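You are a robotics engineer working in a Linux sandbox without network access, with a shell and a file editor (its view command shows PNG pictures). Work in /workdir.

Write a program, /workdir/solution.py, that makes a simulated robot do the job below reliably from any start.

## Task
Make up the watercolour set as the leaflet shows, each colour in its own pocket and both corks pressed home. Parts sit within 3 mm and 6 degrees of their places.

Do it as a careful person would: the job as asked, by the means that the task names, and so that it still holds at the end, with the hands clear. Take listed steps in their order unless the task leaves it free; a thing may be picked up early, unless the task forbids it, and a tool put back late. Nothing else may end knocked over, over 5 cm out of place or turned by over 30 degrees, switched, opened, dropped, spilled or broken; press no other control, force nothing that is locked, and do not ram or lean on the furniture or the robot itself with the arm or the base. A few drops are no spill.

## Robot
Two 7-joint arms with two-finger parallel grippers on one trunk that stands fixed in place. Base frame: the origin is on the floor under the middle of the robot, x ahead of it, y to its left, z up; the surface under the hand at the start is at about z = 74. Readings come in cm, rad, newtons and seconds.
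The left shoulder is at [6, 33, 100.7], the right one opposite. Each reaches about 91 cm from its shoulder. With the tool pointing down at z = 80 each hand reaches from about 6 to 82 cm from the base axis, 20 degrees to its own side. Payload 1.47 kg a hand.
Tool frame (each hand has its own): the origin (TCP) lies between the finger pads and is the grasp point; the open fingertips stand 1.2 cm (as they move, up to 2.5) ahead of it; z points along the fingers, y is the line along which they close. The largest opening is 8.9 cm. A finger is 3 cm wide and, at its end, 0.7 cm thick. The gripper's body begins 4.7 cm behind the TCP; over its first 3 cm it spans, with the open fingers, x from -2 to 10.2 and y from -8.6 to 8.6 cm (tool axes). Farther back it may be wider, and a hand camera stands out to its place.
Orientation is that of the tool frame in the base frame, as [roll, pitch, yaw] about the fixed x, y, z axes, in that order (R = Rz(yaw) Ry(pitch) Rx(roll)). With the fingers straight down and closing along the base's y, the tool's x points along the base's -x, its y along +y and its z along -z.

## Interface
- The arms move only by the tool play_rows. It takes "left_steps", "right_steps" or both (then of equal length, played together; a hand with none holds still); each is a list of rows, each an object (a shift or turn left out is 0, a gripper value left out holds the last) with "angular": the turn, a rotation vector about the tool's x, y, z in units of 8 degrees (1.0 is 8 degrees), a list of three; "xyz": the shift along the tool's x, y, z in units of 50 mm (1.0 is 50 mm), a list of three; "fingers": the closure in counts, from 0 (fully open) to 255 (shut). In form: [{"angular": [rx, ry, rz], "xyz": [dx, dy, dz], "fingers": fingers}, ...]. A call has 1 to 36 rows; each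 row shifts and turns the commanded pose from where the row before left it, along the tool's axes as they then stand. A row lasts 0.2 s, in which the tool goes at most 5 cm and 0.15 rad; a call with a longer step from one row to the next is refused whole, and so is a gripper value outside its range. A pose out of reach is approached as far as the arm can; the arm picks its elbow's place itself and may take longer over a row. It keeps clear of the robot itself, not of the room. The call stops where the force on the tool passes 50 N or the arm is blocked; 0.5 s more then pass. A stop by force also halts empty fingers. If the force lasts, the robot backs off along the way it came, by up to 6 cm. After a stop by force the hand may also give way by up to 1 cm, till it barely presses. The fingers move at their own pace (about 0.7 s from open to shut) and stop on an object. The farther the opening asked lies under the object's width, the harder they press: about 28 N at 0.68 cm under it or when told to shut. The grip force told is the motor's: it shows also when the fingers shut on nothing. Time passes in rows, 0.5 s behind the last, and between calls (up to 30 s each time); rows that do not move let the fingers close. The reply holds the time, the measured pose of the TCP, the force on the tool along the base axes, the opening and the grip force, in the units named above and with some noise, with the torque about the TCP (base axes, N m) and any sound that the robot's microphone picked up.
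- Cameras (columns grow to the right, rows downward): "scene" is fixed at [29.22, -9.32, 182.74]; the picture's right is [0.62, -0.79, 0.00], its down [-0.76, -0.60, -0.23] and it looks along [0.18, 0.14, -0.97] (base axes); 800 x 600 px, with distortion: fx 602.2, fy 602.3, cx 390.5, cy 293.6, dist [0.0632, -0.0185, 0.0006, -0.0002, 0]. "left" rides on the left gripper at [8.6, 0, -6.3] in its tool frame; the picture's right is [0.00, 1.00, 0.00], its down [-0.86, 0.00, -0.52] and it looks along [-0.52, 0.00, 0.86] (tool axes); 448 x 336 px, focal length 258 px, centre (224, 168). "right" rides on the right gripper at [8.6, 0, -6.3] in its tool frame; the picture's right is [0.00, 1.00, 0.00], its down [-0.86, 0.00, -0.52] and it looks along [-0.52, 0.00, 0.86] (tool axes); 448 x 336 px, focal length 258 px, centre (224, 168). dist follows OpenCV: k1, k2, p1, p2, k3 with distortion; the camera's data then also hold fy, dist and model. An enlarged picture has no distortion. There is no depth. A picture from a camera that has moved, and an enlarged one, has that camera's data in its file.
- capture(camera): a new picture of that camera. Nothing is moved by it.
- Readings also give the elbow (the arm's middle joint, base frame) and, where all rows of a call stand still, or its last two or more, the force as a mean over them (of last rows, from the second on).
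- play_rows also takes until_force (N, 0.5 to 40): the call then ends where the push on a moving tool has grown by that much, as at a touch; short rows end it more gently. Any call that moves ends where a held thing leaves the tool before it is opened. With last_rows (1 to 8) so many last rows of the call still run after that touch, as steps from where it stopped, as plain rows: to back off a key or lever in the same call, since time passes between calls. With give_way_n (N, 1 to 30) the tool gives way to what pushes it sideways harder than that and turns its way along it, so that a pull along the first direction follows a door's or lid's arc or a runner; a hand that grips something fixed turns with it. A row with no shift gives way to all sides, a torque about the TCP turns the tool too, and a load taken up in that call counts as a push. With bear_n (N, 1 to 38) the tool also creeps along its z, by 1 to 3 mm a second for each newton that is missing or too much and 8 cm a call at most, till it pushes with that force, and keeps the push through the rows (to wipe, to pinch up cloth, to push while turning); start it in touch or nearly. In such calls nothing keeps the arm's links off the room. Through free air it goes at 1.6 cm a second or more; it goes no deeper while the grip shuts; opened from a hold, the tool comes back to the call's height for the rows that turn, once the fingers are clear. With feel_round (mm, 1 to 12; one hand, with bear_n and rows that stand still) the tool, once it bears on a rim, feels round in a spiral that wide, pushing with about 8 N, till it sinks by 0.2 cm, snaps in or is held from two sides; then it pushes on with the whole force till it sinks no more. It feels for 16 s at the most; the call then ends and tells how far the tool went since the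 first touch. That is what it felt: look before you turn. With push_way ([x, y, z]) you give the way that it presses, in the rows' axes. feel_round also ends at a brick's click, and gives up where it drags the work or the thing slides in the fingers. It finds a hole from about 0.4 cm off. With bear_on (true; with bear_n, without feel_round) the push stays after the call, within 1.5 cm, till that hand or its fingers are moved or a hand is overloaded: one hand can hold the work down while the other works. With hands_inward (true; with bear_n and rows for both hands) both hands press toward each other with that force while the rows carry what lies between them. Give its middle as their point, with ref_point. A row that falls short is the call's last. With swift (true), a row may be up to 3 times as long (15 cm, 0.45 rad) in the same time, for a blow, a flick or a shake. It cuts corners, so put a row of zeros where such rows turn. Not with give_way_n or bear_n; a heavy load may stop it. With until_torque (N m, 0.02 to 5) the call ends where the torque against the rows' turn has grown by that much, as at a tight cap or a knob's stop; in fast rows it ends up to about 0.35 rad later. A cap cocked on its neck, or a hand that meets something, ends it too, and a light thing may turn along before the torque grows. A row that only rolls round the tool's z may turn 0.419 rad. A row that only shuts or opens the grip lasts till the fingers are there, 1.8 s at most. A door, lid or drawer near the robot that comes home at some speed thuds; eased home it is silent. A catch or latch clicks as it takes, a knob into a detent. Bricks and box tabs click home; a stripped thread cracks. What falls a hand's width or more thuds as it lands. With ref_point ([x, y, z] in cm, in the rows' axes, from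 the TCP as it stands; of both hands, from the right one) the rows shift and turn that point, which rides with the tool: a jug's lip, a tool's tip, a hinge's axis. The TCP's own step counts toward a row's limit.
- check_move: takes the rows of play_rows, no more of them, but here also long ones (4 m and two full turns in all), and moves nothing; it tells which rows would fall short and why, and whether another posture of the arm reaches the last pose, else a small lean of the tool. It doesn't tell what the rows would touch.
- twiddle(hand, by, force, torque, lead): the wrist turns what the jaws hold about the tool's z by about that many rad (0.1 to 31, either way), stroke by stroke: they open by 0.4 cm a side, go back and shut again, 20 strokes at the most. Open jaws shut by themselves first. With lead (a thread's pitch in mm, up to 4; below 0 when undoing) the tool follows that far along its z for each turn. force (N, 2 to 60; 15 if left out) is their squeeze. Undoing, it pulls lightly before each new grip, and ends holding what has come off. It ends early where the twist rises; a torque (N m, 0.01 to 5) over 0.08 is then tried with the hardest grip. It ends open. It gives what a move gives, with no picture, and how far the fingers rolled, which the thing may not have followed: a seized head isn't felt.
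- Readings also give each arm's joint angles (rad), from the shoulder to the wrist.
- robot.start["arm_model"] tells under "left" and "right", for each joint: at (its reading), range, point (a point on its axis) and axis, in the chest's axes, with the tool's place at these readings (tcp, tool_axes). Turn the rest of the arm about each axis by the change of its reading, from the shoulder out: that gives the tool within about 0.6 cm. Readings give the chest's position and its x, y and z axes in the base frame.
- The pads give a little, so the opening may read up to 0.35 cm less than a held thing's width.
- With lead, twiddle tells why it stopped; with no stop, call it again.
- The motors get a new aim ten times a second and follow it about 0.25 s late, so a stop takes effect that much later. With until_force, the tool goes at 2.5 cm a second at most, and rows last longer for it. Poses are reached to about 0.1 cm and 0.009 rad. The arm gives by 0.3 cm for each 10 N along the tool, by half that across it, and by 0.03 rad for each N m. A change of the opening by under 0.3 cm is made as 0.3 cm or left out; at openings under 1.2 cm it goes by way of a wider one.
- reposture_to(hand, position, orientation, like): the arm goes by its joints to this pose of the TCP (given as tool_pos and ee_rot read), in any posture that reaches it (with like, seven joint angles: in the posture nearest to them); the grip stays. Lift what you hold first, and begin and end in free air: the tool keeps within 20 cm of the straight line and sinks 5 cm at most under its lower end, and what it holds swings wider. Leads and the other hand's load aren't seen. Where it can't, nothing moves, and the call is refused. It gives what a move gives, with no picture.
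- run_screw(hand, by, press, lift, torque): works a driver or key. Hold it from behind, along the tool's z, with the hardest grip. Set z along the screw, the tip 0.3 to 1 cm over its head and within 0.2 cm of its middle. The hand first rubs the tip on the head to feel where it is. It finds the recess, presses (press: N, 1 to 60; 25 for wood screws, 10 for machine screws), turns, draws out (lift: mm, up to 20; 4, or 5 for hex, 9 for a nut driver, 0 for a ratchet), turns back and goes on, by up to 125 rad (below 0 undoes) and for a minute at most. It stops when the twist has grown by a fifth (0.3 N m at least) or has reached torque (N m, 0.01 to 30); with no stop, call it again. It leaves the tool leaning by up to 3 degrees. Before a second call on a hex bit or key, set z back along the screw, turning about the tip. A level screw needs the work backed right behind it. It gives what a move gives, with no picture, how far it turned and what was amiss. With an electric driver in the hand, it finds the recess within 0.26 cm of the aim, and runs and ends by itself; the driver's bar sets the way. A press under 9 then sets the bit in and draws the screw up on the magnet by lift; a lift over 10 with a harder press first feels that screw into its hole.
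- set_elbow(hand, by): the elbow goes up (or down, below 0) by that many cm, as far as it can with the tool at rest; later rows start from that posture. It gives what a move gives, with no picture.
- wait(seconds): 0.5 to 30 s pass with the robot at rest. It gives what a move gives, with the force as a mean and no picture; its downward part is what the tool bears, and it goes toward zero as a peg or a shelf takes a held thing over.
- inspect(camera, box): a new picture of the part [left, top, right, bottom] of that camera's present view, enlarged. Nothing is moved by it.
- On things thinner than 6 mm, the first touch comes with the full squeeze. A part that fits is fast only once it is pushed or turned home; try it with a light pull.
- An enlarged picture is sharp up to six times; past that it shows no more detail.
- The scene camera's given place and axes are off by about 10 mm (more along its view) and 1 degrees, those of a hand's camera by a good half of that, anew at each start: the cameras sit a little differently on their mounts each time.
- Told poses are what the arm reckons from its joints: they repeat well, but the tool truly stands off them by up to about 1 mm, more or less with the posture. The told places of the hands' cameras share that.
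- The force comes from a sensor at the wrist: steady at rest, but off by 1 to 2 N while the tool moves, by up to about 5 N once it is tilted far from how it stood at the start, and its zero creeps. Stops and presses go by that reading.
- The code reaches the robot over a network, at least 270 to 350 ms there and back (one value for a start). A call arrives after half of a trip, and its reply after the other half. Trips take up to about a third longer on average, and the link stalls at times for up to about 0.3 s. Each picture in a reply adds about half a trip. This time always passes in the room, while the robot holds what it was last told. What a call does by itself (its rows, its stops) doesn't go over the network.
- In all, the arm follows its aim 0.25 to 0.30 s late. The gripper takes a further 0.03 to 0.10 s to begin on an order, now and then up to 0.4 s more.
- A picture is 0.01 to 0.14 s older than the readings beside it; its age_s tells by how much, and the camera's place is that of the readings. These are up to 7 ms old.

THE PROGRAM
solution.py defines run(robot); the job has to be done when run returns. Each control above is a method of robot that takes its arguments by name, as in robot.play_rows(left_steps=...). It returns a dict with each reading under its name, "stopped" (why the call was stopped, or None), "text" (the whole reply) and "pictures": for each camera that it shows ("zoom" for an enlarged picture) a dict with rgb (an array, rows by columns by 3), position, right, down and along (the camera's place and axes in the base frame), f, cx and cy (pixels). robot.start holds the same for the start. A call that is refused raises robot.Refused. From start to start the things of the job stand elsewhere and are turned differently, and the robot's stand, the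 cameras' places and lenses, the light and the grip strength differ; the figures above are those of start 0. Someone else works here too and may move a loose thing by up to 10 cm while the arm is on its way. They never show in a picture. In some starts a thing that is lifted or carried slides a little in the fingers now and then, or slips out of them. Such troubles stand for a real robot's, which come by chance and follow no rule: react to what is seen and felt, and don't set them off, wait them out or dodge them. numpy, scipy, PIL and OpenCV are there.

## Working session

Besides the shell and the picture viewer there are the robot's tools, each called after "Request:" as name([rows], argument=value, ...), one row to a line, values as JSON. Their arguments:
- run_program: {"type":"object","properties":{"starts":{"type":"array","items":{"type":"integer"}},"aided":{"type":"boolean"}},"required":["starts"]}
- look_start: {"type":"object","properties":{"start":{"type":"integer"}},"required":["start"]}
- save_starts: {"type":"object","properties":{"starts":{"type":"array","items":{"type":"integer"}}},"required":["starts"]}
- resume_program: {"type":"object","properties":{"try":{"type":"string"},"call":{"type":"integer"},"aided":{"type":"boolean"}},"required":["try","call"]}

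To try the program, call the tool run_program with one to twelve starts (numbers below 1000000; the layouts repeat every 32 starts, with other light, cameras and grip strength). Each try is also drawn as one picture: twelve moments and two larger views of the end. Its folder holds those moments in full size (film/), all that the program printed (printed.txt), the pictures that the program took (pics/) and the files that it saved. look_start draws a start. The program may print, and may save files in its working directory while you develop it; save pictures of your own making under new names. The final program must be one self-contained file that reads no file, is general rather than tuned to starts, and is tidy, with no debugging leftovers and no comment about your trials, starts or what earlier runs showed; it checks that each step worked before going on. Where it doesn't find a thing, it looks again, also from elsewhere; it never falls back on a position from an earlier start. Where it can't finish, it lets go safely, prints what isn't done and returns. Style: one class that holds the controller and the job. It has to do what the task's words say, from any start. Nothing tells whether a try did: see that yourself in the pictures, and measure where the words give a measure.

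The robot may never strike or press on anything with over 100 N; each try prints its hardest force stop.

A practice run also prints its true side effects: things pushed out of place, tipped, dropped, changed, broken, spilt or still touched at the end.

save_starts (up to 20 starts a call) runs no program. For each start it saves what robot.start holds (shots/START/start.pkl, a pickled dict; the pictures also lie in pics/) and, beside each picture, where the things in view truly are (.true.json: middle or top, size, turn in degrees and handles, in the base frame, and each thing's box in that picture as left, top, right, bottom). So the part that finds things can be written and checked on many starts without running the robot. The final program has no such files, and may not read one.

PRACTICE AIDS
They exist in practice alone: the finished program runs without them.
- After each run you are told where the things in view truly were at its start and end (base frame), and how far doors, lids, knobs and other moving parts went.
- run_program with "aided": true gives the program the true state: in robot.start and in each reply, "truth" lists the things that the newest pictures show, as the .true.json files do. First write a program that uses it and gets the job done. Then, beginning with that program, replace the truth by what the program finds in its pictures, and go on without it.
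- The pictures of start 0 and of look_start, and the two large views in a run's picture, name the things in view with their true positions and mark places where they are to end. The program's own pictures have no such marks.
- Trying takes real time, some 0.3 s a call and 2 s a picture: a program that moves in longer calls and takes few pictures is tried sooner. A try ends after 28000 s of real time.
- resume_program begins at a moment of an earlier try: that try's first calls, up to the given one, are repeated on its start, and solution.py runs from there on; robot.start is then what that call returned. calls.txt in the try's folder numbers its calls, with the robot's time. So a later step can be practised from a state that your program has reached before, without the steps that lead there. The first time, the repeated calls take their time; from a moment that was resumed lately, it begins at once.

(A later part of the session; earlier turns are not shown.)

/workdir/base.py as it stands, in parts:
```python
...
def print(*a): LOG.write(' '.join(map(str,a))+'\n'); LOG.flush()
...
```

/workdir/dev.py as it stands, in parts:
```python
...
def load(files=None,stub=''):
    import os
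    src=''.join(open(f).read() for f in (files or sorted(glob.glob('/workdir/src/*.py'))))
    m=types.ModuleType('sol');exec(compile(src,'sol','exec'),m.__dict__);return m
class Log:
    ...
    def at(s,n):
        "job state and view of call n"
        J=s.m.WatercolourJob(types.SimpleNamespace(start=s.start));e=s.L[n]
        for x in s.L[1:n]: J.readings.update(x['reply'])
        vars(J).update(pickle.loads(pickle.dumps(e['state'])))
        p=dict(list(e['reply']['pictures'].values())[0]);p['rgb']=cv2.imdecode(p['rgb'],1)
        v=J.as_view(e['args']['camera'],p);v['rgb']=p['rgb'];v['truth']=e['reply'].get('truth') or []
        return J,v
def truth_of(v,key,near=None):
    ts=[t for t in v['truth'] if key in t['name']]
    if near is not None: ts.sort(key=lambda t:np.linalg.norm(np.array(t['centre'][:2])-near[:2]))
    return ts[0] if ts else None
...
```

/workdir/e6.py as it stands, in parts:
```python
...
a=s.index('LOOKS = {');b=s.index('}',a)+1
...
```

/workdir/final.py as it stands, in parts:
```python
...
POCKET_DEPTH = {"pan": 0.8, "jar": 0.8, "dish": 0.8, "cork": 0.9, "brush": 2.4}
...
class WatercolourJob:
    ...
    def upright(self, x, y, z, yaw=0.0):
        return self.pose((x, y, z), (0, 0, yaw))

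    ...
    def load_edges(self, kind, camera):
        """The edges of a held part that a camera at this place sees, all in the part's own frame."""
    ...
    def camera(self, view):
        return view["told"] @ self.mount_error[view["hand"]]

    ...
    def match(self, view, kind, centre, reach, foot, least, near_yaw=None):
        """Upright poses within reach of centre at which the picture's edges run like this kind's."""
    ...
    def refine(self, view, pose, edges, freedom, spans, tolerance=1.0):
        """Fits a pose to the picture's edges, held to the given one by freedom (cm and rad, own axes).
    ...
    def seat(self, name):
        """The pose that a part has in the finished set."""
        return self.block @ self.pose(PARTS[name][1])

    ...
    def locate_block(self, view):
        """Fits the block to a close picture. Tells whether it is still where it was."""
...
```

```bash
cd /workdir && cat src/30_geom.py src/50_vision.py
```

```text
    # ------------------------------------------------------------------ geometry

    @staticmethod
    def pose(place=(0, 0, 0), turn=(0, 0, 0)):
        """The pose with this place and this rotation vector."""
        result = np.eye(4)
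        result[:3, :3] = cv2.Rodrigues(np.array(turn, float))[0]
        result[:3, 3] = place
        return result

    @staticmethod
    def apply(pose, points):
        return np.asarray(points, float) @ pose[:3, :3].T + pose[:3, 3]

    @staticmethod
    def yaw(pose):
        return np.arctan2(pose[1, 0], pose[0, 0])

    @staticmethod
    def wrap(angle, period=2 * np.pi):
        return (angle + period / 2) % period - period / 2

    def upright(self, x, y, z, yaw=0.0):
        return self.pose((x, y, z), (0, 0, yaw))

    def tool_pose(self, stance):
        x, y, z, heading, tilt = stance
        return self.upright(x, y, z, heading) @ self.pose(turn=(0, -tilt, 0)) @ np.diag([1.0, -1, -1, 1])

    @staticmethod
    def ring(radius, z, x=0.0, y=0.0, count=36):
        """Points on a level circle, each with its tangent."""
        a = np.arange(count) * 2 * np.pi / count
        return np.c_[x + radius * np.cos(a), y + radius * np.sin(a), z + 0 * a, -np.sin(a), np.cos(a), 0 * a]

    @staticmethod
    def rectangle(half_x, half_y, z, x=0.0, y=0.0, step=0.3):
        """Points on a level rectangle, each with its tangent."""
        rows = []
        for sign in (-1, 1):
            rows += [(x + sign * half_x, y + t, z, 0, sign, 0)
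                     for t in np.linspace(0.25 - half_y, half_y - 0.25, int(2 * half_y / step))]
            rows += [(x + t, y + sign * half_y, z, -sign, 0, 0)
                     for t in np.linspace(0.25 - half_x, half_x - 0.25, int(2 * half_x / step))]
        return np.array(rows)

    def top_edges(self, kind):
        """The edges on a thing's top face, in its own frame."""
        top = BODY[kind][3]
        if kind == "pan":
            return self.rectangle(1.1, 1.6, top)
        if kind == "jar":
            return np.vstack([self.ring(1.75, top), self.ring(1.36, top)])
        if kind == "cork":
            return self.ring(1.58, top)
        if kind == "dish":
            return np.vstack([self.ring(2.62, top), self.ring(2.3, top)])
        if kind == "holder":
            return self.rectangle(3.0, 3.0, top)
        edges = [self.rectangle(15.0, 7.0, top, step=0.5)]
        for part, (x, y, _) in PARTS.values():
            half_x, half_y = BODY[part][0] + 0.09, BODY[part][1] + 0.09
            if part == "pan":
                edges.append(self.rectangle(half_x, half_y, top, x, y, 0.4))
            elif part in ("jar", "dish"):
                edges.append(self.ring(half_x, top, x, y))
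        return np.vstack(edges)

    @staticmethod
    def facing(edges, camera, sign=1):
        """Those of these level edges whose outer side faces the camera; with a sign of -1, the others."""
        toward = camera[:2] - edges[:, :2]
        cosine = (edges[:, 4] * toward[:, 0] - edges[:, 3] * toward[:, 1]) / np.linalg.norm(toward, axis=1)
        return edges[sign * (cosine - 0.15) > 0]

    def load_edges(self, kind, camera):
        """The edges of a held part that a camera at this place sees, all in the part's own frame."""
        def rings(*sizes):
            return np.vstack([self.ring(radius, z, count=48) for radius, z in sizes])

        if kind == "pan":
            foot, rim, paint = (self.rectangle(1.3 - inset, 1.8 - inset, z, step=0.2)
                                for inset, z in ((0.025, 0.025), (0.04, 1.775), (0.2, 1.8)))
            return np.vstack([self.facing(foot, camera), self.facing(rim, camera, -1), paint])
        if kind == "jar":
            return np.vstack([self.facing(rings((1.89, 0)), camera), rings((1.75, 4.0), (1.36, 4.0))])
        if kind == "dish":
            return np.vstack([self.facing(rings((2.59, 0.02)), camera), rings((2.6, 1.9), (2.3, 1.9))])
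        if kind == "cork":
            return np.vstack([self.facing(rings((1.585, 0.91)), camera), self.facing(rings((1.54, 2.1)), camera, -1)])
        sides = [(0, y, z, 0, 0, 1) for y in (-0.59, 0.59) for z in np.arange(0.4, 4.5, 0.25)]
        arcs = rings((0.58, 0), (0.56, 8.0), (0.56, 9.6))
        return np.vstack([sides, arcs[arcs[:, 0] > 0.3]])

    def outline(self, kind, camera):
        """All edges of a part that a camera at this place sees, in the part's own frame."""
        def lines(spots, low, high):
            return np.array([(x, y, z, 0, 0, 1) for x, y in spots for z in np.arange(low + 0.2, high, 0.35)])

        if kind == "pan":
            corners = itertools.product((-1.28, 1.28), (-1.78, 1.78))
            edges = [self.rectangle(1.28, 1.78, z, step=0.4) for z in (0.0, 1.8)]
            edges += [lines(corners, 0.0, 1.8), self.rectangle(1.1, 1.6, 1.8, step=0.6)]
        else:
            mouth = {"jar": 1.36, "dish": 2.3}.get(kind)
            edges = [self.ring(mouth, CYLINDERS[kind][0][2], count=24)] if mouth else []
            for radius, low, high in CYLINDERS[kind]:
                spread = np.arccos(radius / max(np.linalg.norm(camera[:2]), radius))
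                sides = np.arctan2(camera[1], camera[0]) + np.array([-spread, spread])
                edges += [self.ring(radius, z, count=int(16 * radius)) for z in (low, high)]
                edges.append(lines(radius * np.c_[np.cos(sides), np.sin(sides)], low, high))
        edges = np.vstack(edges)
        toward = camera - edges[:, :3]
        toward /= np.linalg.norm(toward, axis=1, keepdims=True)
        x, y, z = (edges[:, None, :3] + np.geomspace(0.1, 3, 6)[:, None] * toward[:, None]).T
        if kind == "pan":
            inside = (abs(x) < 1.27) & (abs(y) < 1.77) & (abs(z - 0.9) < 0.89)
        else:
            inside = np.any([(np.hypot(x, y) < radius - 0.01) & (low + 0.01 < z) & (z < high - 0.01)
                             for radius, low, high in CYLINDERS[kind]], 0)
        return edges[~inside.any(0)]

    def hull(self, kind):
        """Points round the foot and the top of a thing's body, in its own frame."""
        half_x, half_y, radius, top = BODY[kind]
        if not radius:
            return np.array(list(itertools.product((-half_x, 0, half_x), (-half_y, 0, half_y), (0, top))))
        foot = [(radius, 0)]
        if kind == "cork":
            (neck, _, shoulder), _ = CYLINDERS[kind]
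            foot = [(neck, 0), (radius, shoulder)]
        return np.vstack([self.ring(*size, count=12)[:, :3] for size in (*foot, (radius, top))])

    # ------------------------------------------------------------------ measuring in pictures

    def camera_offset(self, hand):
        """How far the told place of the hand's camera lies off its mount, in its own axes, where over the noise."""
        offset = self.apply(np.linalg.inv(self.told_pose(hand) @ MOUNT), self.robot.start["pictures"][hand]["position"])
        return offset * (abs(offset) > (0.3, 0.3, 0.18))

    def as_view(self, hand, picture):
        """A hand camera's picture, ready for measuring."""
        told = np.eye(4)
        told[:3, :3] = Rotation.from_matrix(np.c_[picture["right"], picture["down"], picture["along"]]).as_matrix()
        told[:3, 3] = picture["position"] - told[:3, :3] @ self.told_offset[hand]
        lens = np.array([[picture["f"], 0, picture["cx"] - 0.5], [0, picture["f"], picture["cy"] - 0.5], [0, 0, 1]])
        view = {"hand": hand, "told": told, "lens": lens, "tool": told @ np.linalg.inv(MOUNT),
                "image": cv2.GaussianBlur(picture["rgb"].astype(np.float32), (0, 0), 0.7),
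                "free": np.ones(picture["rgb"].shape[:2], np.uint8)}
        half, tip = self.opening(hand) / 2, self.fingertip(self.opening(hand))
        for sign in (-1, 1):
            corners = [(x, sign * (half + y), z) for x in (-1.7, 1.7)
                       for y, z in ((-0.1, tip + 0.1), (0.9, tip + 0.1), (1.6, tip - 1.5), (2.6, -3), (-0.1, -3))]
            self.hide(view, self.apply(view["tool"], corners))
        return view

    def camera(self, view):
        return view["told"] @ self.mount_error[view["hand"]]

    def project(self, view, points):
        local = self.apply(np.linalg.inv(self.camera(view)), points)
        return (local / np.maximum(local[..., 2:], 0.5) @ view["lens"].T)[..., :2]

    def hide(self, view, points):
        """Rules out the part of the picture that a body with these corners covers."""
        pixels = np.clip(self.project(view, points), -4000, 4000).round().astype(np.int32)
        cv2.fillConvexPoly(view["free"], cv2.convexHull(pixels), 0)

    @staticmethod
    def sample(image, pixels):
        grid = pixels.reshape(-1, pixels.shape[-2], 2).astype(np.float32)
        values = cv2.remap(image, grid, None, cv2.INTER_LINEAR)
        return values.reshape(pixels.shape[:-1] + image.shape[2:])

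    def shown(self, view, points):
        """Which of these points the picture shows."""
        return self.sample(view["free"], self.project(view, points)) > 0

    def from_above(self, view, centre, half, z, scale):
        """The level z round centre as seen from straight above (x along rows), and where it is valid."""
        n = int(half / scale)
        plane = np.array([[scale, 0, centre[0] - n * scale], [0, scale, centre[1] - n * scale], [0, 0, z], [0, 0, 1]])
        warp = view["lens"] @ np.linalg.inv(self.camera(view))[:3] @ plane
        size, flags = (2 * n + 1, 2 * n + 1), cv2.INTER_LINEAR | cv2.WARP_INVERSE_MAP
        cols, rows = np.meshgrid(np.arange(size[0]), np.arange(size[1]))
        depth = warp[2, 0] * cols + warp[2, 1] * rows + warp[2, 2]
        valid = cv2.warpPerspective(view["free"], warp, size, flags=flags) * (depth > 1)
        image = cv2.warpPerspective(view["image"], warp, size, flags=flags)
        return image, cv2.erode(valid, np.ones((5, 5), np.uint8)), plane

    @staticmethod
    def edge_fields(image, blur, faint):
        """Cosine and sine of twice the edges' normal angle; they fade where the slope is under faint."""
        image = cv2.GaussianBlur(np.log(image + 25), (0, 0), blur)
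        gx, gy = cv2.Sobel(image, -1, 1, 0) / 8, cv2.Sobel(image, -1, 0, 1) / 8
        power = (gx * gx + gy * gy).sum(2) + faint ** 2
        return (gx * gx - gy * gy).sum(2) / power, (2 * gx * gy).sum(2) / power

    def brush_map(self, view, centre, half, scale):
        """For each spot round centre, from 0 to 1, how plainly a brush stands there: a red handle under dark hair."""
        hue, saturation, lightness = self.tint(view["image"] / self.table_colour[view["hand"]])
        red = (abs(hue - 14) < 22) & (saturation > 0.3)
        view = dict(view, image=np.dstack([red, ~red & (lightness < -0.55)]).astype(np.float32))

        def share(channel, *heights):
            return np.mean([self.from_above(view, centre, half, TABLE + z, scale)[0][..., channel] for z in heights], 0)

        handle = share(0, 3.3, 4.0, 5.0, 6.0, 7.0, 7.8) - 0.5 * share(0, 1.0, 1.6)
        return cv2.GaussianBlur(np.maximum(handle, 0) * share(1, 10.6, 11.2, 11.8), (0, 0), 0.25 / scale)

    def match(self, view, kind, centre, reach, foot, least, near_yaw=None):
        """Upright poses within reach of centre at which the picture's edges run like this kind's."""
        edges, scale = self.top_edges(kind), 0.3 if kind == "block" else 0.15
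        size = int(np.linalg.norm(edges[:, :2], axis=1).max() / scale) + 2
        half = reach + (size + 3) * scale
        image, valid, plane = self.from_above(view, centre, half, foot + BODY[kind][3], scale)
        fields = [field * valid for field in self.edge_fields(image, 0.7, 0.035)]
        period, count = {"pan": (np.pi, 18), "holder": (np.pi / 2, 12), "block": (2 * np.pi, 120)}.get(kind, (0, 1))
        best = np.zeros(valid.shape, np.float32)
        turns = np.zeros_like(best)
        turn = period / count
        for yaw in np.arange(count) * turn if near_yaw is None else near_yaw + turn * np.arange(-1, 2):
            cells = (self.apply(self.upright(0, 0, 0, yaw), edges[:, :3])[:, :2] / scale).round().astype(int) + size
            doubled = 2 * (np.arctan2(edges[:, 4], edges[:, 3]) + yaw)
            score = 0
            for field, weights in zip(fields, (np.cos(doubled), np.sin(doubled))):
                kernel = np.zeros((2 * size + 1, 2 * size + 1), np.float32)
                np.add.at(kernel, (cells[:, 1], cells[:, 0]), -weights / len(edges))
                score = score + cv2.filter2D(field, -1, kernel, borderType=cv2.BORDER_CONSTANT)
            turns[score > best] = yaw
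            best = np.maximum(best, score)
        if kind == "holder":        # its top can be much like the table
            best += 0.4 * self.brush_map(view, centre, half, scale)
        peaks = (best > least) & (best == cv2.dilate(best, np.ones((size, size), np.uint8)))
        found = []
        for row, col in zip(*np.nonzero(peaks)):
            x, y = (plane @ (col, row, 1))[:2]
            if np.hypot(x - centre[0], y - centre[1]) <= reach:
                found.append((float(best[row, col]), self.upright(x, y, foot, turns[row, col])))
        return sorted(found, key=lambda item: -item[0])

    def normals(self, view, pose, edges):
        """Where these edge points lie in the picture, and their normals there."""
        pixels = self.project(view, self.apply(pose, edges[:, :3]))
        along = self.project(view, self.apply(pose, edges[:, :3] + 0.01 * edges[:, 3:])) - pixels
        return pixels, along[:, ::-1] * (1, -1) / (np.linalg.norm(along, axis=1, keepdims=True) + 1e-9)

    def agreement(self, view, fields, pose, edges, slides):
        """How well the picture's edge fields run along these edges, for each shift of their pose."""
        x, y = self.normals(view, pose, edges)[1].T
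        pixels = self.project(view, self.apply(pose, edges[:, :3]) + slides[:, None])
        return np.einsum("ijk,jk->i", self.sample(fields, pixels), np.c_[x * x - y * y, 2 * x * y]) / len(edges)

    def trace(self, view, pose, edges, span):
        """Looks across each edge point, span pixels either way, for the picture's edge.

        Gives the points that have one, where it lies, its normals, and how many points were in view.
        """
        pixels, normal = self.normals(view, pose, edges)
        along = normal[:, ::-1] * (1, -1)
        steps = np.arange(-span - 1, span + 1.01, 0.5)
        line = pixels[:, None] + steps[:, None] * normal[:, None]
        profile = sum(self.sample(view["image"], line + k * along[:, None]) for k in (-1, 0, 1)) / 3
        slope = np.linalg.norm(profile[:, 2:] - profile[:, :-2], axis=2)
        before, here, after, steps = slope[:, :-2], slope[:, 1:-1], slope[:, 2:], steps[2:-2]
        merit = here * (here >= before) * (here >= after) * np.exp(-0.5 * (steps / span) ** 2)
        pick = (np.arange(len(edges)), merit.argmax(1))
        shift = steps[pick[1]] + 0.25 * (before - after)[pick] / np.minimum((before - 2 * here + after)[pick], -1e-6)
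        in_view = self.sample(view["free"], line).all(1)
        good = in_view & (merit[pick] > 1 + 0.012 * profile.mean((1, 2)))
        return edges[good, :3], (pixels + shift[:, None] * normal)[good], normal[good], in_view.sum()

    def refine(self, view, pose, edges, freedom, spans, tolerance=1.0):
        """Fits a pose to the picture's edges, held to the given one by freedom (cm and rad, own axes).

        Gives the pose, the share of the edge points in view that it explains, and these points.
        """
        freedom, change, traced, share = np.array(freedom, float), np.zeros(6), None, 0.0

        def moved(x):
            return pose @ self.pose(x[:3] * freedom[:3], x[3:] * freedom[3:])

        def misfit(x):
            return ((self.project(view, self.apply(moved(x), traced[0])) - traced[1]) * traced[2]).sum(1)

        for span in spans:
            *traced, in_view = self.trace(view, moved(change), edges, span)
            if len(traced[0]) < 12:
                return pose, 0.0, None
            width = max(0.5, span / 4)
            for _ in range(4):
                error = misfit(change)
                slopes = np.stack([(misfit(change + step) - error) / 1e-3 for step in np.eye(6) * 1e-3], 1)
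                weighted = slopes.T / (1 + (error / width) ** 2)
                change -= np.linalg.solve(weighted @ slopes + np.eye(6), weighted @ error + change)
            near = abs(misfit(change)) < tolerance
            share = near.sum() / in_view
        return moved(change), share, [item[near] for item in traced]

    def colour(self, view, pose, points):
        """The median colour at these points of a thing, as a share of the table's colour."""
        values = self.sample(view["image"], self.project(view, self.apply(pose, points[:, :3])))
        return np.median(values, 0) / self.table_colour[view["hand"]]
```

```bash
cd /workdir && cat > t71.py <<'E'
from dev import *
import re,sys,os
from multiprocessing import Pool
m=load()
def one(run):
    try: G=Log(run,m)
    except Exception as e: return []
    out=[];L=open(f'runs/{run}/out.txt').read().split('\n')
    for i,l in enumerate(L):
        r=re.match(r'\[(\d+) .*lower_in (\w+ \w+|\w+) True (\S+)',l)
        if not r: continue
        n=int(r[1]);name=r[2];kind=name.split()[-1]
        if kind=='brush': continue
        j=i-1
        while 'bearing_point' in L[j]: j-=1
        first=np.array(L[j+1].split('[')[2].strip(' ]').split(),float) if j<i-1 else None
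        k=next(e['n'] for e in G.L[n:] if e['control']=='capture')
        J,v=G.at(k);J.locate_block(v)
        T=v['tool'];head=np.arctan2(T[1,0],T[0,0])
        if name not in J.placed: continue
        pose=J.seat(name);cam=(np.linalg.inv(pose)@J.camera(v))[:3,3]
        e=J.load_edges(kind,cam);e=e[e[:,2]>=m.POCKET_DEPTH[kind]]
        f0,s0,_=J.refine(v,pose,e,(0.3,0.3,0.001,0.001,0.001,0.05 if kind=='pan' else 0.001),(4,3,2))
        f,s,_=J.refine(v,pose,e,(0.3,0.3,0.05,0.1,0.1,0.05 if kind=='pan' else 0.001),(4,3,2))
        R=J.upright(0,0,0,head)[:3,:3].T
        t=truth_of(v,kind,pose[:3,3])
        out.append(dict(run=run,n=k,name=name,kind=kind,short=float(r[3]),first=None if first is None else R@first,s0=s0,s=s,d0=R@(f0-pose)[:3,3],lean=np.degrees(R@f[:3,2])[:2],d=R@(f-pose)[:3,3],ttilt=t and t['tilt'],grip=G.L[n]['reply'][v['hand']+'_grasp_force'],hand=v['hand']))
    return out
runs=sorted(os.path.basename(os.path.dirname(f)) for f in glob.glob('runs/0[23]*/log.pkl') if f[5:8]>='027')
with Pool(8) as p: R=sum(p.map(one,runs),[])
pickle.dump(R,open('/tmp/t71.pkl','wb'))
for k in ('pan','jar','dish','cork'):
    A=[r for r in R if r['kind']==k];a=np.array([r['lean'] for r in A]);d=np.array([r['d0'] for r in A])
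    print(k,len(A),'lean mean',a.mean(0),'sd',a.std(0),'norm pct',np.percentile(np.linalg.norm(a,axis=1),[50,90,99,100]),'d0',d.mean(0),d.std(0),'s0',np.percentile([r['s0'] for r in A],[0,1,10,50]))
    for r in sorted(A,key=lambda r:-np.linalg.norm(r['lean']))[:3]: print('    ',r['run'],r['n'],r['name'],r['lean'],r['ttilt'],r['short'],round(r['s'],2),round(r['s0'],2))
for r in R:
    if r['first'] is not None or (r['short']>0.13 and r['kind']!='cork'): print(r['run'],r['name'],r['hand'],r['first'],r['short'],r['grip'])
E
nproc; time python3 t71.py
```

```text
2
pan 344 lean mean [ 0.42 -0.17] sd [3.63 0.49] norm pct [ 1.29  6.78 11.39 11.97] d0 [-0.05  0.    0.  ] [0.04 0.03 0.  ] s0 [0.54 0.71 0.83 0.96]
     027_start1045 125 pink pan [11.97 -0.05] None 0.07 0.81 0.81
     032_start311 135 pink pan [11.82  0.  ] None -0.03 0.89 0.67
     032_start319 79 yellow pan [11.69 -0.41] None -0.03 0.96 1.0
jar 86 lean mean [-0.16  0.13] sd [0.49 0.48] norm pct [0.53 1.13 1.48 2.31] d0 [-0.05 -0.    0.  ] [0.03 0.04 0.  ] s0 [0.68 0.77 0.8  0.87]
     032_start295 237 grey jar [-0.73  2.19] None -0.08 0.77 0.81
     027_start1090 194 teal jar [-1.11  0.74] None -0.11 0.84 0.82
     032_start295 208 teal jar [0.15 1.3 ] None -0.09 0.79 0.81
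dish 43 lean mean [0.31 0.15] sd [0.29 0.26] norm pct [0.43 0.68 1.11 1.16] d0 [-0.    0.01  0.  ] [0.04 0.04 0.  ] s0 [0.58 0.61 0.94 0.98]
     032_start301 243 dish [0.38 1.1 ] None 0.14 0.7 0.65
     032_start295 289 dish [1.   0.27] None -0.03 0.86 0.84
     032_start311 283 dish [-0.98  0.08] None 0.01 0.98 0.98
cork 86 lean mean [ 1.4  -0.04] sd [1.44 1.18] norm pct [1.61 4.01 5.72 6.02] d0 [ 0.04 -0.    0.  ] [0.02 0.02 0.  ] s0 [0.56 0.6  0.8  0.92]
     032_start319 248 second cork [5.6  2.22] None 0.12 0.73 0.83
     027_start1002 243 second cork [4.04 3.97] None 0.1 0.73 0.56
     027_start1008 249 second cork [ 5.04 -1.23] None 0.1 0.73 0.77
027_start1015 green pan right None 0.25 24.8
027_start1015 teal jar right [ 0.18 -0.91  0.  ] 0.05 19.1
027_start1045 green pan right [ 0.29 -2.22  0.  ] 0.04 22.1
027_start1045 black pan right [ 0.03 -1.54  0.  ] 0.06 21.6
027_start1072 black pan left [-0.43 -1.75  0.  ] -0.03 27.9
027_start1080 grey jar right [ 1.36 -0.14  0.  ] 0.01 16.5
027_start1090 black pan left [ 0.62 -1.84  0.  ] -0.09 26.3
027_start1090 dish right [2.83 0.21 0.  ] -0.02 21.4
027_start1093 green pan left [ 0.21 -0.77  0.  ] -0.03 24.4
027_start72 green pan left [0.51 0.12 0.  ] -0.06 24.9
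027_start72 grey jar left [ 2.38 -0.93  0.  ] -0.11 19.9
028_start1045 green pan right [ 1.17 -1.6   0.  ] 0.05 21.7
028_start1045 black pan right [ 0.23 -1.99  0.  ] -0.0 22.2
028_start1045 teal jar right [1.62 0.61 0.  ] -0.02 17.1
028_start1045 dish right [ 2.01 -1.82  0.  ] -0.03 21.2
028_start126 yellow pan left None 0.14 27.7
029_start128 grey jar left [4.1  1.04 0.  ] -0.12 26.1
029_start130 pink pan left None 0.25 28.1
029_start130 green pan left [1.19 1.16 0.  ] -0.07 27.6
029_start135 purple pan right None 0.28 27.2
029_start135 blue pan right None 0.15 27.4
029_start135 green pan right [-0.42 -0.58  0.  ] 0.3 27.4
029_start135 teal jar right [-0.33  0.1   0.  ] -0.06 23.5
029_start135 grey jar right [2.57 0.71 0.  ] -0.13 27.2
029_start135 dish right None 0.2 26.8
029_start137 black pan left [0.67 0.65 0.  ] -0.03 27.2
029_start137 dish left [ 1.72 -1.09  0.  ] -0.13 26.7
029_start138 pink pan right None 0.17 22.0
029_start141 blue pan right [1.74 0.23 0.  ] -0.02 27.1
029_start141 teal jar right [0.93 0.61 0.  ] 0.01 26.8
029_start148 orange pan left [-0.21  1.52  0.  ] -0.03 27.0
029_start148 teal jar left [ 1.17 -0.28  0.  ] -0.06 27.1
029_start154 dish right None 0.19 27.1
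032_start221 blue pan left None 0.25 19.4
032_start221 black pan left [-0.89  2.15  0.  ] -0.03 19.6
032_start295 teal jar right [ 2.09 -0.21  0.  ] -0.09 21.2
032_start295 grey jar right [-0.74 -0.23  0.  ] -0.08 21.2
032_start301 dish right None 0.14 22.1
032_start310 purple pan left [0.23 1.14 0.  ] -0.03 27.6
032_start311 blue pan left [ 1.01 -2.34  0.  ] -0.08 26.2
real	0m11.216s
user	0m19.653s
sys	0m0.987s
```

```bash
cd /workdir && grep -E "lower_in|locate_load|bearing" runs/029_start135/out.txt | cut -c1-170; cat t23.py
```

```text
[72 171s]   locate_load True [-0.66 -0.08  3.71] (0.00 -0.98 0.21) <53.48 -18.40 79.05 y86.4 t0.1> 
[75 179s]   lower_in yellow pan True -0.06
[86 196s]   locate_load True [-0.04 -0.08  3.47] (-1.00 0.00 0.00) <53.63 -14.32 78.87 y86.7 t0.2> 
[89 204s]   lower_in orange pan True -0.05
[100 224s]   locate_load True [-0.03 -0.07  3.52] (-1.00 -0.01 0.00) <53.85 -10.32 78.81 y86.5 t0.3> 
[103 231s]   lower_in red pan True -0.06
[114 252s]   locate_load True [-0.15 -0.07  3.51] (1.00 0.01 0.00) <54.12 -6.37 78.80 y-93.5 t0.2> 
[117 259s]   lower_in pink pan True -0.06
[129 286s]   locate_load True [ 0.11 -0.06  3.18] (0.00 -1.00 0.00) <60.28 -18.74 79.16 y87.1 t0.2> 
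[132 293s]   lower_in purple pan True 0.28
[143 312s]   locate_load True [ 0.   -0.05  3.31] (-1.00 0.00 0.00) <60.54 -14.97 79.23 y-92.9 t0.3> 
[146 319s]   lower_in blue pan True 0.15
[157 338s]   locate_load True [-0.78 -0.05  3.39] (0.95 -0.00 0.30) <60.78 -10.95 79.47 y87.1 t0.2> 
[162 348s]     bearing_point [ 0.56 -0.45  0.  ]
[165 353s]   lower_in green pan True 0.30
[179 381s]   locate_load True [-0.08 -0.07  3.54] (1.00 0.01 0.00) <61.02 -6.90 79.00 y-93.4 t0.3> 
[182 389s]   lower_in black pan True -0.07
[194 414s]   locate_load True [-0.17 -0.05  4.04] (1.00 -0.00 0.01) <54.06 -1.37 78.90 y48.3 t0.2> 
[199 423s]     bearing_point [-0.3  -0.18  0.  ]
[204 430s]     bearing_point [ 2.22  0.71 -0.  ]
[209 440s]     bearing_point [ 1.74  0.95 -0.  ]
[212 445s]   lower_in teal jar True -0.06
[223 465s]   locate_load True [-0.09 -0.05  3.98] (1.00 -0.00 0.01) <54.43 4.79 79.30 y52.8 t0.5> 
[228 474s]     bearing_point [ 0.99  2.48 -0.  ]
[231 480s]   lower_in grey jar True -0.13
[242 499s]   locate_load True [-0.13 -0.05  3.63] (1.00 0.00 -0.00) <54.14 -1.40 82.20 y33.2 t0.3> 
[245 506s]   lower_in first cork True 0.07
[261 534s]   locate_load True [-0.05 -0.05  3.52] (1.00 -0.00 -0.00) <54.59 4.63 82.38 y37.8 t0.4> 
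[264 542s]   lower_in second cork True 0.06
[280 574s]   locate_load True [-0.13 -0.05  3.23] (1.00 -0.00 0.01) <61.37 -1.00 79.07 y44.9 t0.2> 
[283 581s]   lower_in dish True 0.20
[294 600s]   locate_load True [-0.99 -0.05  9.2 ] (1.00 -0.00 0.09) <61.65 4.93 80.48 y34.3 t1.1> 
[297 610s]   lower_in brush True -0.34
from dev import *
import sys
G=Log(sys.argv[1])
for n in range(int(sys.argv[2]),int(sys.argv[3])+1):
    e=G.L[n];r=e['reply'];a=e['args'];h=a.get('hand') or ('left' if 'left_steps' in a else 'right' if 'right_steps' in a else a.get('camera'))
    if h+'_tool_pos' not in r: print(n,e['control']);continue
    print(n,e['control'],h,len(a.get(h+'_steps',[])),{k:v for k,v in a.items() if 'steps' not in k and k not in('hand','like','orientation')},np.array(r[h+'_tool_pos']),np.array(r[h+'_ee_rot']),'F',np.array(r[h+'_contact_force']),'op',r[h+'_opening'],'q',np.array(r[h+'_joint angles']),r.get('stopped') or '')
```

```bash
cd /workdir && cat src/75_fallen.py; cat drop.py
```

```text
    # ------------------------------------------------------------------ fallen parts

    def middle(self, kind, pose):
        return self.apply(pose, BODY[kind][3] / 2 * UP)

    def turned(self, kind, pose, turn):
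        """A part's pose after this turn (base axes) about its middle."""
        middle = self.middle(kind, pose)
        return self.pose(middle, turn) @ self.pose(-middle) @ pose

    def resting(self, kind):
        """The poses in which a part can rest on the level z = 0, with its middle over the origin."""
        quarter = np.pi / 2
        if kind == "pan":
            rests = (((0, 0, 0), 12, np.pi), ((0, np.pi, 0), 12, np.pi), ((0, quarter, 0), 24, 2 * np.pi),
                     ((quarter, 0, 0), 24, 2 * np.pi))
        elif kind == "brush":
            rests = (((0, quarter, 0), 90, 2 * np.pi),)
        else:
            rests = (((0, 0, 0), 1, 0), ((0, np.pi, 0), 1, 0), ((0, quarter, 0), 24, 2 * np.pi))
        if kind == "cork":      # on the rims of its neck and its head
            rests += (((0, 1.08, 0), 24, 2 * np.pi),)
        poses = []
        for turn, count, period in rests:
            pose = self.turned(kind, np.eye(4), turn)
            height = -self.apply(pose, self.hull(kind))[:, 2].min()
            poses += [self.upright(0, 0, height, yaw) @ pose for yaw in np.arange(count) * period / count]
        return poses

    def with_fields(self, view, place):
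        """The picture with coarse and fine edge fields for parts near place.

        The block's own edges count for less, so that an empty pocket doesn't pass for a part.
        """
        view = dict(view)
        pixel = np.linalg.norm(self.camera(view)[:3, 3] - place) / view["lens"][0, 0]
        weight, edges = view["free"].astype(np.float32), self.top_edges("block")
        ends = [self.project(view, self.apply(self.block, edges[:, :3] + k * edges[:, 3:])) for k in (-0.3, 0.3)]
        lines = np.clip(np.stack(ends, 1), -4000, 4000).round().astype(np.int32)
        weight *= cv2.polylines(np.ones_like(weight), list(lines), False, 0.4, max(2, round(0.3 / pixel)))
        for key, blur in (("coarse", max(0.12 / pixel, 0.8)), ("fine", 0.7)):
            view[key] = np.dstack(self.edge_fields(view["image"], blur, 0.025 / np.sqrt(blur))) * weight[..., None]
        return view

    def likeness(self, views, key, kind, pose, slides):
        """How well the pictures' edges bear out a part at this pose, for each shift of it."""
        inverse = np.linalg.inv(pose)
        return np.mean([self.agreement(view, view[key], pose, self.outline(kind, (inverse @ self.camera(view))[:3, 3]),
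                                       slides) for view in views], 0)

    def has_colour(self, name, view, pose):
        """Whether what the picture shows at this pose has a colour that the part has."""
        kind = self.kind(name)
        middle = BODY[kind][3] / 2 * UP
        points = np.linspace(UP, 7 * UP, 13) if kind == "brush" else middle + 0.5 * (self.hull(kind) - middle)
        hue, saturation, _ = self.tint(self.colour(view, pose, points))
        wanted = 15 if kind == "brush" else LOOKS[self.label(name)][1]
        if saturation < 0.33 and (kind == "pan" or wanted is None):
            return True
        return wanted is not None and saturation > 0.2 and abs(self.wrap(hue - wanted, 360)) < 35

    def spot_fallen(self, name, view, centre, reach):
        """Places within reach of centre at which a part may lie, in any way; the likeliest first."""
        kind, found = self.kind(name), []
        view = self.with_fields(self.masked(view), centre)
        grid = np.array([(x, y, 0) for x in np.arange(-3, 3, 0.25) for y in np.arange(-3, 3, 0.25)])
        for step in itertools.product(np.arange(-24, 25, 6.0), np.arange(-24, 25, 6.0), [0]):
            tile = np.r_[centre[:2], TABLE] + step
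            if np.linalg.norm(step) > reach or not self.shown(view, tile + grid).any():
                continue
            slides = grid + np.outer(self.over_block(tile + grid), UP) * BODY["block"][3]
            for rest in self.resting(kind):
                scores = self.likeness([view], "coarse", kind, self.pose(tile) @ rest, slides)
                found.append((scores.max(), self.pose(tile + slides[scores.argmax()]) @ rest))
        chosen = []
        for score, pose in sorted(found, key=lambda item: -item[0])[:300]:
            place = self.middle(kind, pose)
            apart = all(np.linalg.norm(place - other) > 2.5 for _, other in chosen)
            on_leaflet = self.leaflet is not None and self.leaflet_distance(
                np.linspace(place, self.camera(view)[:3, 3], 40)).min() < 0
            if score > 0.3 and apart and place[0] > TABLE_EDGE and not on_leaflet and self.has_colour(name, view, pose):
                chosen.append((score, place))
        return chosen

    def right_way_round(self, kind, views, pose):
        """Over 0 where the colours speak for a part's top being where this pose has it, else under 0."""
        top, votes = BODY[kind][3], []
        for view in views:
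            if kind == "brush":
                handle, ferrule = (self.tint(self.colour(view, pose, self.ring(0.1, z)))[0] for z in (top - 8.8, 8.8))
                votes.append(np.clip(self.wrap(ferrule - handle, 360) / 30, -1, 1))
            elif kind != "cork":
                toward = (np.linalg.inv(pose) @ self.camera(view))[:3, 3]
                end = top * (toward[2] > 0)
                zones = {"pan": (self.ring(0.6, end), self.rectangle(1.2, 1.7, end)),
                         "jar": (self.ring(0.6, end), self.ring(1.6, end)),
                         "dish": (self.ring(1.9, end), self.ring(2.45, end))}[kind]
                inner, rim = (np.log(self.colour(view, pose, zone) + 0.1) for zone in zones)
                marked = np.clip(np.linalg.norm(inner - rim) / 0.15 - (1.3 if kind == "dish" else 2), -1, 1)
                votes.append(marked * np.clip(2 * (toward[2] - end) / np.linalg.norm(toward), -1, 1))
        return np.mean(votes) if votes else 0.0

    def climb(self, views, kind, pose, axes, slides):
        """Turns a part's pose about these axes and shifts it these ways for as long as it fits the pictures better."""
        for key, size in (("coarse", 0.16), ("coarse", 0.08), ("fine", 0.04)):
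            turns = np.vstack([np.zeros(3), axes, -axes]) * size * (0.2 if kind == "brush" else 0.8)
            for _ in range(5):
                options = [self.turned(kind, pose, turn) for turn in turns]
                scores = np.array([self.likeness(views, key, kind, option, size * slides) for option in options])
                turn, slide = np.unravel_index(scores.argmax(), scores.shape)
                pose = self.pose(size * slides[slide]) @ options[turn]
                if turn == 0 and not slides[slide].any():
                    break
        return pose

    def room_at(self, points):
        """How far these points lie from the nearest thing that is known."""
        distances = [self.body_distance(points, kind, pose) for kind, pose in self.bodies()]
        return np.min(distances + ([] if self.leaflet is None else [self.leaflet_distance(points)]), 0)

    def fit_fallen(self, name, views, place):
        """The merit and the pose of the best fit of a part, lying in any way near place, to these pictures."""
        kind = self.kind(name)
        views = [self.with_fields(view, place) for view in views]
        levels = np.arange(1.7, 6.2 if kind == "cork" else 4.2, 0.4) if self.over_block(place, 2.0) else []
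        span = np.arange(-2, 2.1, 0.25)
        grid = np.array(list(itertools.product(span, span, (0, *levels))))
        cube = np.array(list(itertools.product((-1, 0, 1), repeat=3)))
        guesses, fits = [], []
        for rest in self.resting(kind):
            pose = self.pose((*place[:2], TABLE)) @ rest
            scores = self.likeness(views, "coarse", kind, pose, grid)
            scores -= self.room_at(self.middle(kind, pose) + grid) < -0.1
            guesses.append((scores.max(), self.pose(grid[scores.argmax()]) @ pose))
        guesses = [pose for _, pose in sorted(guesses, key=lambda item: -item[0])]
        leans = [round(pose[2, 2], 1) for pose in guesses]
        for pose in (pose for k, pose in enumerate(guesses) if k < 8 or leans[:k].count(leans[k]) < 3):
            flat = self.climb(views, kind, pose, UP[None], cube if len(levels) else cube[cube[:, 2] == 0])
            for pose, doubt in ((flat, 0.0), (self.climb(views, kind, flat, np.eye(3), cube), 0.06)):
                hull = self.apply(pose, self.hull(kind))
                floats = doubt and self.room_at(np.linspace(hull, hull[::-1], 7)).min() > 0.7
                if floats or hull[:, 2].min() < TABLE - 0.3 or self.room_at(self.middle(kind, pose)) < -0.2:
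                    continue
                for option in (pose, self.turned(kind, pose, np.pi * pose[:3, 1])):
                    merit = self.likeness(views, "fine", kind, option, np.zeros((1, 3)))[0]
                    fits.append((merit - doubt + 0.15 * self.right_way_round(kind, views, option), merit, option))
        return max(fits, key=lambda fit: fit[0], default=(0, 0, pose))[1:]

    def fallen_grasps(self, name, pose):
        """The ways to take a part that lies at this pose; upright is the tilt that would stand it up."""
        kind, axis = self.kind(name), pose[:3, 2]
        half_x, half_y, radius, top = BODY[kind]
        spans = {"cork": [(0.9, top)], "brush": [(6.5, 8.5), (4.0, 6.0), (1.0, 3.0)]}.get(kind, [(0.0, top)])
        if kind == "pan":
            lines = [(pose[:3, 1], 0.0), (pose[:3, 0], np.pi / 2)]
        elif abs(axis[2]) > 0.97:
            lines = [(point[:3], 0.0) for point in self.ring(1.0, 0.0, count=12)[:6]]
        else:
            lines = [(np.cross(UP, axis), 0.0)]
        for (low, high), (line, turn), side in itertools.product(spans, lines, (-np.pi / 2, np.pi / 2)):
            hub = (low + high) / 2 * UP
            centre = self.apply(pose, hub)
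            heading = np.arctan2(line[1], line[0]) + side
            lean = np.arctan2(axis[:2] @ (np.cos(heading), np.sin(heading)), axis[2])
            squared = self.upright(*centre, heading) @ self.pose(turn=(0, lean, 0)) @ self.pose(-hub)
            length, width = (half_y, 2 * half_x) if turn else (half_x - radius, 2 * half_y)
            face = [(x, 0, z) for x in np.linspace(-length, length, 7) for z in np.linspace(low, high, 7)]
            tip, options = self.fingertip(width), []
            for tilt, aside, depth in itertools.product(LOW_TILTS, (-0.6, 0, 0.6), np.arange(-0.6, 1.1, 0.2)):
                tool = self.tool_pose((*centre, heading, tilt)) @ self.pose((aside, 0, depth - tip))
                x, _, z = self.apply(np.linalg.inv(tool) @ squared, face).T
                hold = np.clip(2 * np.minimum(tip - z, 1.5 - abs(x)), 0, 1).mean()
                if hold > 0.18 and self.apply(tool, [(-1.5, 0, tip), (1.5, 0, tip)])[:, 2].min() > TABLE + 0.15:
                    options.append((np.r_[tool[:3, 3], heading, tilt], 0.6 / hold + self.tilt_cost(tilt)))
            if not options or abs(line[2]) > 0.72:
                continue
            stances, costs = map(np.array, zip(*options))
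            wide, narrow = (self.clearance(stances, width + play) for play in (2.0, 0.8))
            for hand in SIDE:
                offset = self.wrap(heading - self.outward(hand, centre))
                spare = self.spare_reach(hand, stances) if abs(offset) < 2.05 else -np.ones(len(stances))
                total = (costs + 10 * line[2] ** 2 + 0.5 * offset ** 2 + 0.5 * np.maximum(3 - spare, 0) ** 2
                         + (wide < 0.3) + 6 * np.maximum(0.5 - narrow, 0))
                for index in np.flatnonzero((spare > 0.3) & (narrow > 0.1) & (self.strain(hand, stances) < 0.03)):
                    stance = np.r_[stances[index, :3], self.outward(hand, centre) + offset, stances[index, 4]]
                    yield {"cost": total[index], "hand": hand, "stance": stance, "upright": stance[4] + lean,
                           "inside": np.linalg.inv(self.tool_pose(stance)) @ squared @ self.pose(turn=turn * UP),
                           "width": width, "play": 2.0 if wide[index] >= 0.3 else 0.8}

    @staticmethod
    def tilt_cost(tilt):
        return 0.5 * tilt ** 2 + 40 * (tilt - np.clip(tilt, -0.4, 0.75)) ** 2

    def turning_spot(self, hand, name, near):
        """Cost, place and heading of the handiest spot with room to turn a part over, or None."""
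        options, lying_brush = [], name == "brush"
        for spot, offset in itertools.product(self.free_spots(name, near, 60), (-1.7, -1.45, -1.2, 1.2, 1.45, 1.7)):
            heading = self.outward(hand, spot) + offset
            grasps = [{"tilt": tilt, "height": 0.2, "ahead": ahead, "width": 3.6}
                      for tilt in LOW_TILTS[[0, 5, -1]] for ahead in ((-8, -4, 0, 5) if lying_brush else (-2, 2))]
            stances = [self.grasp_stance(self.pose(spot), grasp, heading) for grasp in grasps]
            spare = self.spare_reach(hand, stances).min()
            if spare > 1 and self.clearance(stances, 7.0).min() > 0.3:
                cost = 0.05 * np.linalg.norm(spot[:2] - near[:2]) + abs(abs(offset) - 1.45)
                options.append((cost + 0.2 * max(5 - spare, 0) ** 2, tuple(spot), heading))
        return min(options, default=None)

    def plan_turn(self, name, pose):
        """How to take a fallen part and lay it down on free table, as near to upright as one move gets it."""
        kind, plans = self.kind(name), []
        spots = {hand: self.turning_spot(hand, name, self.middle(kind, pose)) for hand in SIDE}
        for plan in self.fallen_grasps(name, pose):
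            if spots[plan["hand"]] is None:
                continue
            spot_cost, spot, heading = spots[plan["hand"]]
            lean = self.wrap(plan["upright"] - LOW_TILTS)
            quarters, askew = abs(np.round(lean / (np.pi / 2))), abs(self.wrap(lean, np.pi / 2))
            x, _, z = self.apply(plan["inside"], self.hull(kind)).T[..., None]
            under = (z * np.cos(LOW_TILTS) - x * np.sin(LOW_TILTS)).max(0)
            fingers = self.fingertip(plan["width"]) * np.cos(LOW_TILTS) + 1.5 * abs(np.sin(LOW_TILTS))
            cost = 15 * quarters + (15 + 30 * quarters) * askew ** 2 + self.tilt_cost(LOW_TILTS)
            cost[(under < fingers + 0.15) | (askew > 0.45) | ((quarters == 0) & (kind == "brush"))] = np.inf
            best = cost.argmin()
            goal = np.r_[np.add(spot, under[best] * UP), heading, LOW_TILTS[best]]
            goal[:2] -= self.apply(self.tool_pose((0, 0, 0, *goal[3:])), self.fingertip(plan["width"]) * UP)[:2]
            plans.append(dict(plan, cost=plan["cost"] + spot_cost + cost[best], goal=goal))
        plan = min(plans, key=lambda p: p["cost"], default=None)
        return plan if plan and plan["cost"] < np.inf else None

    def plan_raising(self, name, pose):
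        """How to take a part that lies at this pose and raise it straight into its seat."""
        seat, plans = self.seat(name), []
        for plan in sorted(self.fallen_grasps(name, pose), key=lambda p: p["cost"]):
            tilt = self.wrap(plan["upright"])
            x, _, z = self.apply(np.linalg.inv(plan["inside"]), self.fingertip(plan["width"]) * UP)
            grasp = {"turn": None, "tilt": tilt, "height": z - 1.5 * abs(np.sin(tilt)), "ahead": x,
                     "width": plan["width"]}
            if -0.1 < tilt < 1.5 and len(plans) < 60:
                cost, heading = self.best_heading(plan["hand"], name, seat, grasp, 2.0, ("socket",))
                cost += plan["cost"] + 2 * tilt ** 2
                plans.append(dict(plan, cost=cost, grasp=grasp, put_heading=heading, goal=None))
        plan = min(plans, key=lambda p: p["cost"], default=None)
        return plan if plan and plan["cost"] < np.inf else None

    def plan_drag(self, name, pose):
        """Hand, stance and shift that draw a part toward more room with the shut fingertips on its top, or None."""
        hull, plans = self.apply(pose, self.hull(self.kind(name))), []
        top = self.pose(np.r_[hull.mean(0)[:2], hull[:, 2].max()])

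        def room(shift):
            distances = [self.body_distance(hull + shift, *body).min() for body in self.bodies((name,))]
            if self.leaflet is not None:
                distances.append(self.leaflet_distance(hull + shift).min())
            return np.minimum(distances, 3.0)

        for hand, tilt in itertools.product(SIDE, np.radians(np.arange(0, 49, 12))):
            grasp = {"turn": None, "tilt": tilt, "height": 0.0, "ahead": 1.3 * (tilt > 0), "width": 0.0}
            cost, heading = self.best_heading(hand, name, top, grasp, 0.0, (name,))
            stance = self.grasp_stance(top, grasp, heading)
            for shift in self.ring(3.5, 0.0, count=16)[:, :3] if cost < np.inf else ():
                way = self.between([stance, stance + np.r_[shift, 0, 0]], 1.0, 1.0)
                free = (room(shift / 3) > np.minimum(room(0), 0.3) - 0.15).all()
                free = free and hull[:, 0].min() + shift[0] > TABLE_EDGE + 3
                if free and self.clearance(way, 0.0, (name,)).min() > 0.1 and self.spare_reach(hand, way).min() > 0:
                    plans.append((cost + 5 * tilt ** 2 - 3 * room(shift).sum() + 0.3 * shift[0], hand, stance, shift))
        return min(plans, key=lambda plan: plan[0])[1:] if plans else None

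_rng = None; _dropped = set()
DROP = None; NPAN = 2; NOTHER = 4
_insert = Dev.insert
def _drop(self, name, plan):
    global _rng
    if _rng is None: _rng = np.random.default_rng(int(abs(self.robot.start['left_tool_pos'][0] * 1000 + self.robot.start['pictures']['scene']['position'][0] * 100)) + SEED)
    global DROP
    if DROP is None: DROP = set(_rng.choice([n for n in PARTS if 'pan' in n], NPAN, replace=False)) | set(_rng.choice([n for n in PARTS if 'pan' not in n], NOTHER, replace=False))
    if name in _dropped or name not in DROP: return _insert(self, name, plan)
    _dropped.add(name); hand = plan['hand']
    for _ in range(60):
        on = _rng.random() < ONBLOCK
        if on: p = self.apply(self.block, (_rng.uniform(-15, 15), _rng.uniform(-7, 7), 3.6))
        else:
            a = _rng.random(); p = self.stance[hand][:3] * a + self.seat(name)[:3, 3] * (1 - a); p[2] = TABLE
            if self.over_block(p, 2): continue
        d = np.radians(_rng.choice([0, 40, 70, 105, 105]))
        for h in np.arange(_rng.uniform(4, 7), 12, 1.0):
            st = np.r_[p + (h + 6 * (name == 'brush')) * UP, self.outward(hand, p) + _rng.uniform(-1, 1), min(self.stance[hand][4] + d, 1.25)]
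            load = self.apply(self.held[1], self.hull(self.kind(name)))
            ok = self.spare_reach(hand, [st])[0] > 2 and self.clearance([st], 7, load=load)[0] > 1.2
            if ok: break
        if ok and self.travel(hand, st): break
    if self.holding(hand):
        self.grip(hand, 7.0); self.note('DROP', name, on, st); self.holding(hand)
        self.move(hand, np.r_[st[:2], st[2] + 8, st[3], min(st[4], 1.0)])
Dev.insert = _drop
SEED = 1; ONBLOCK = 0.4
```

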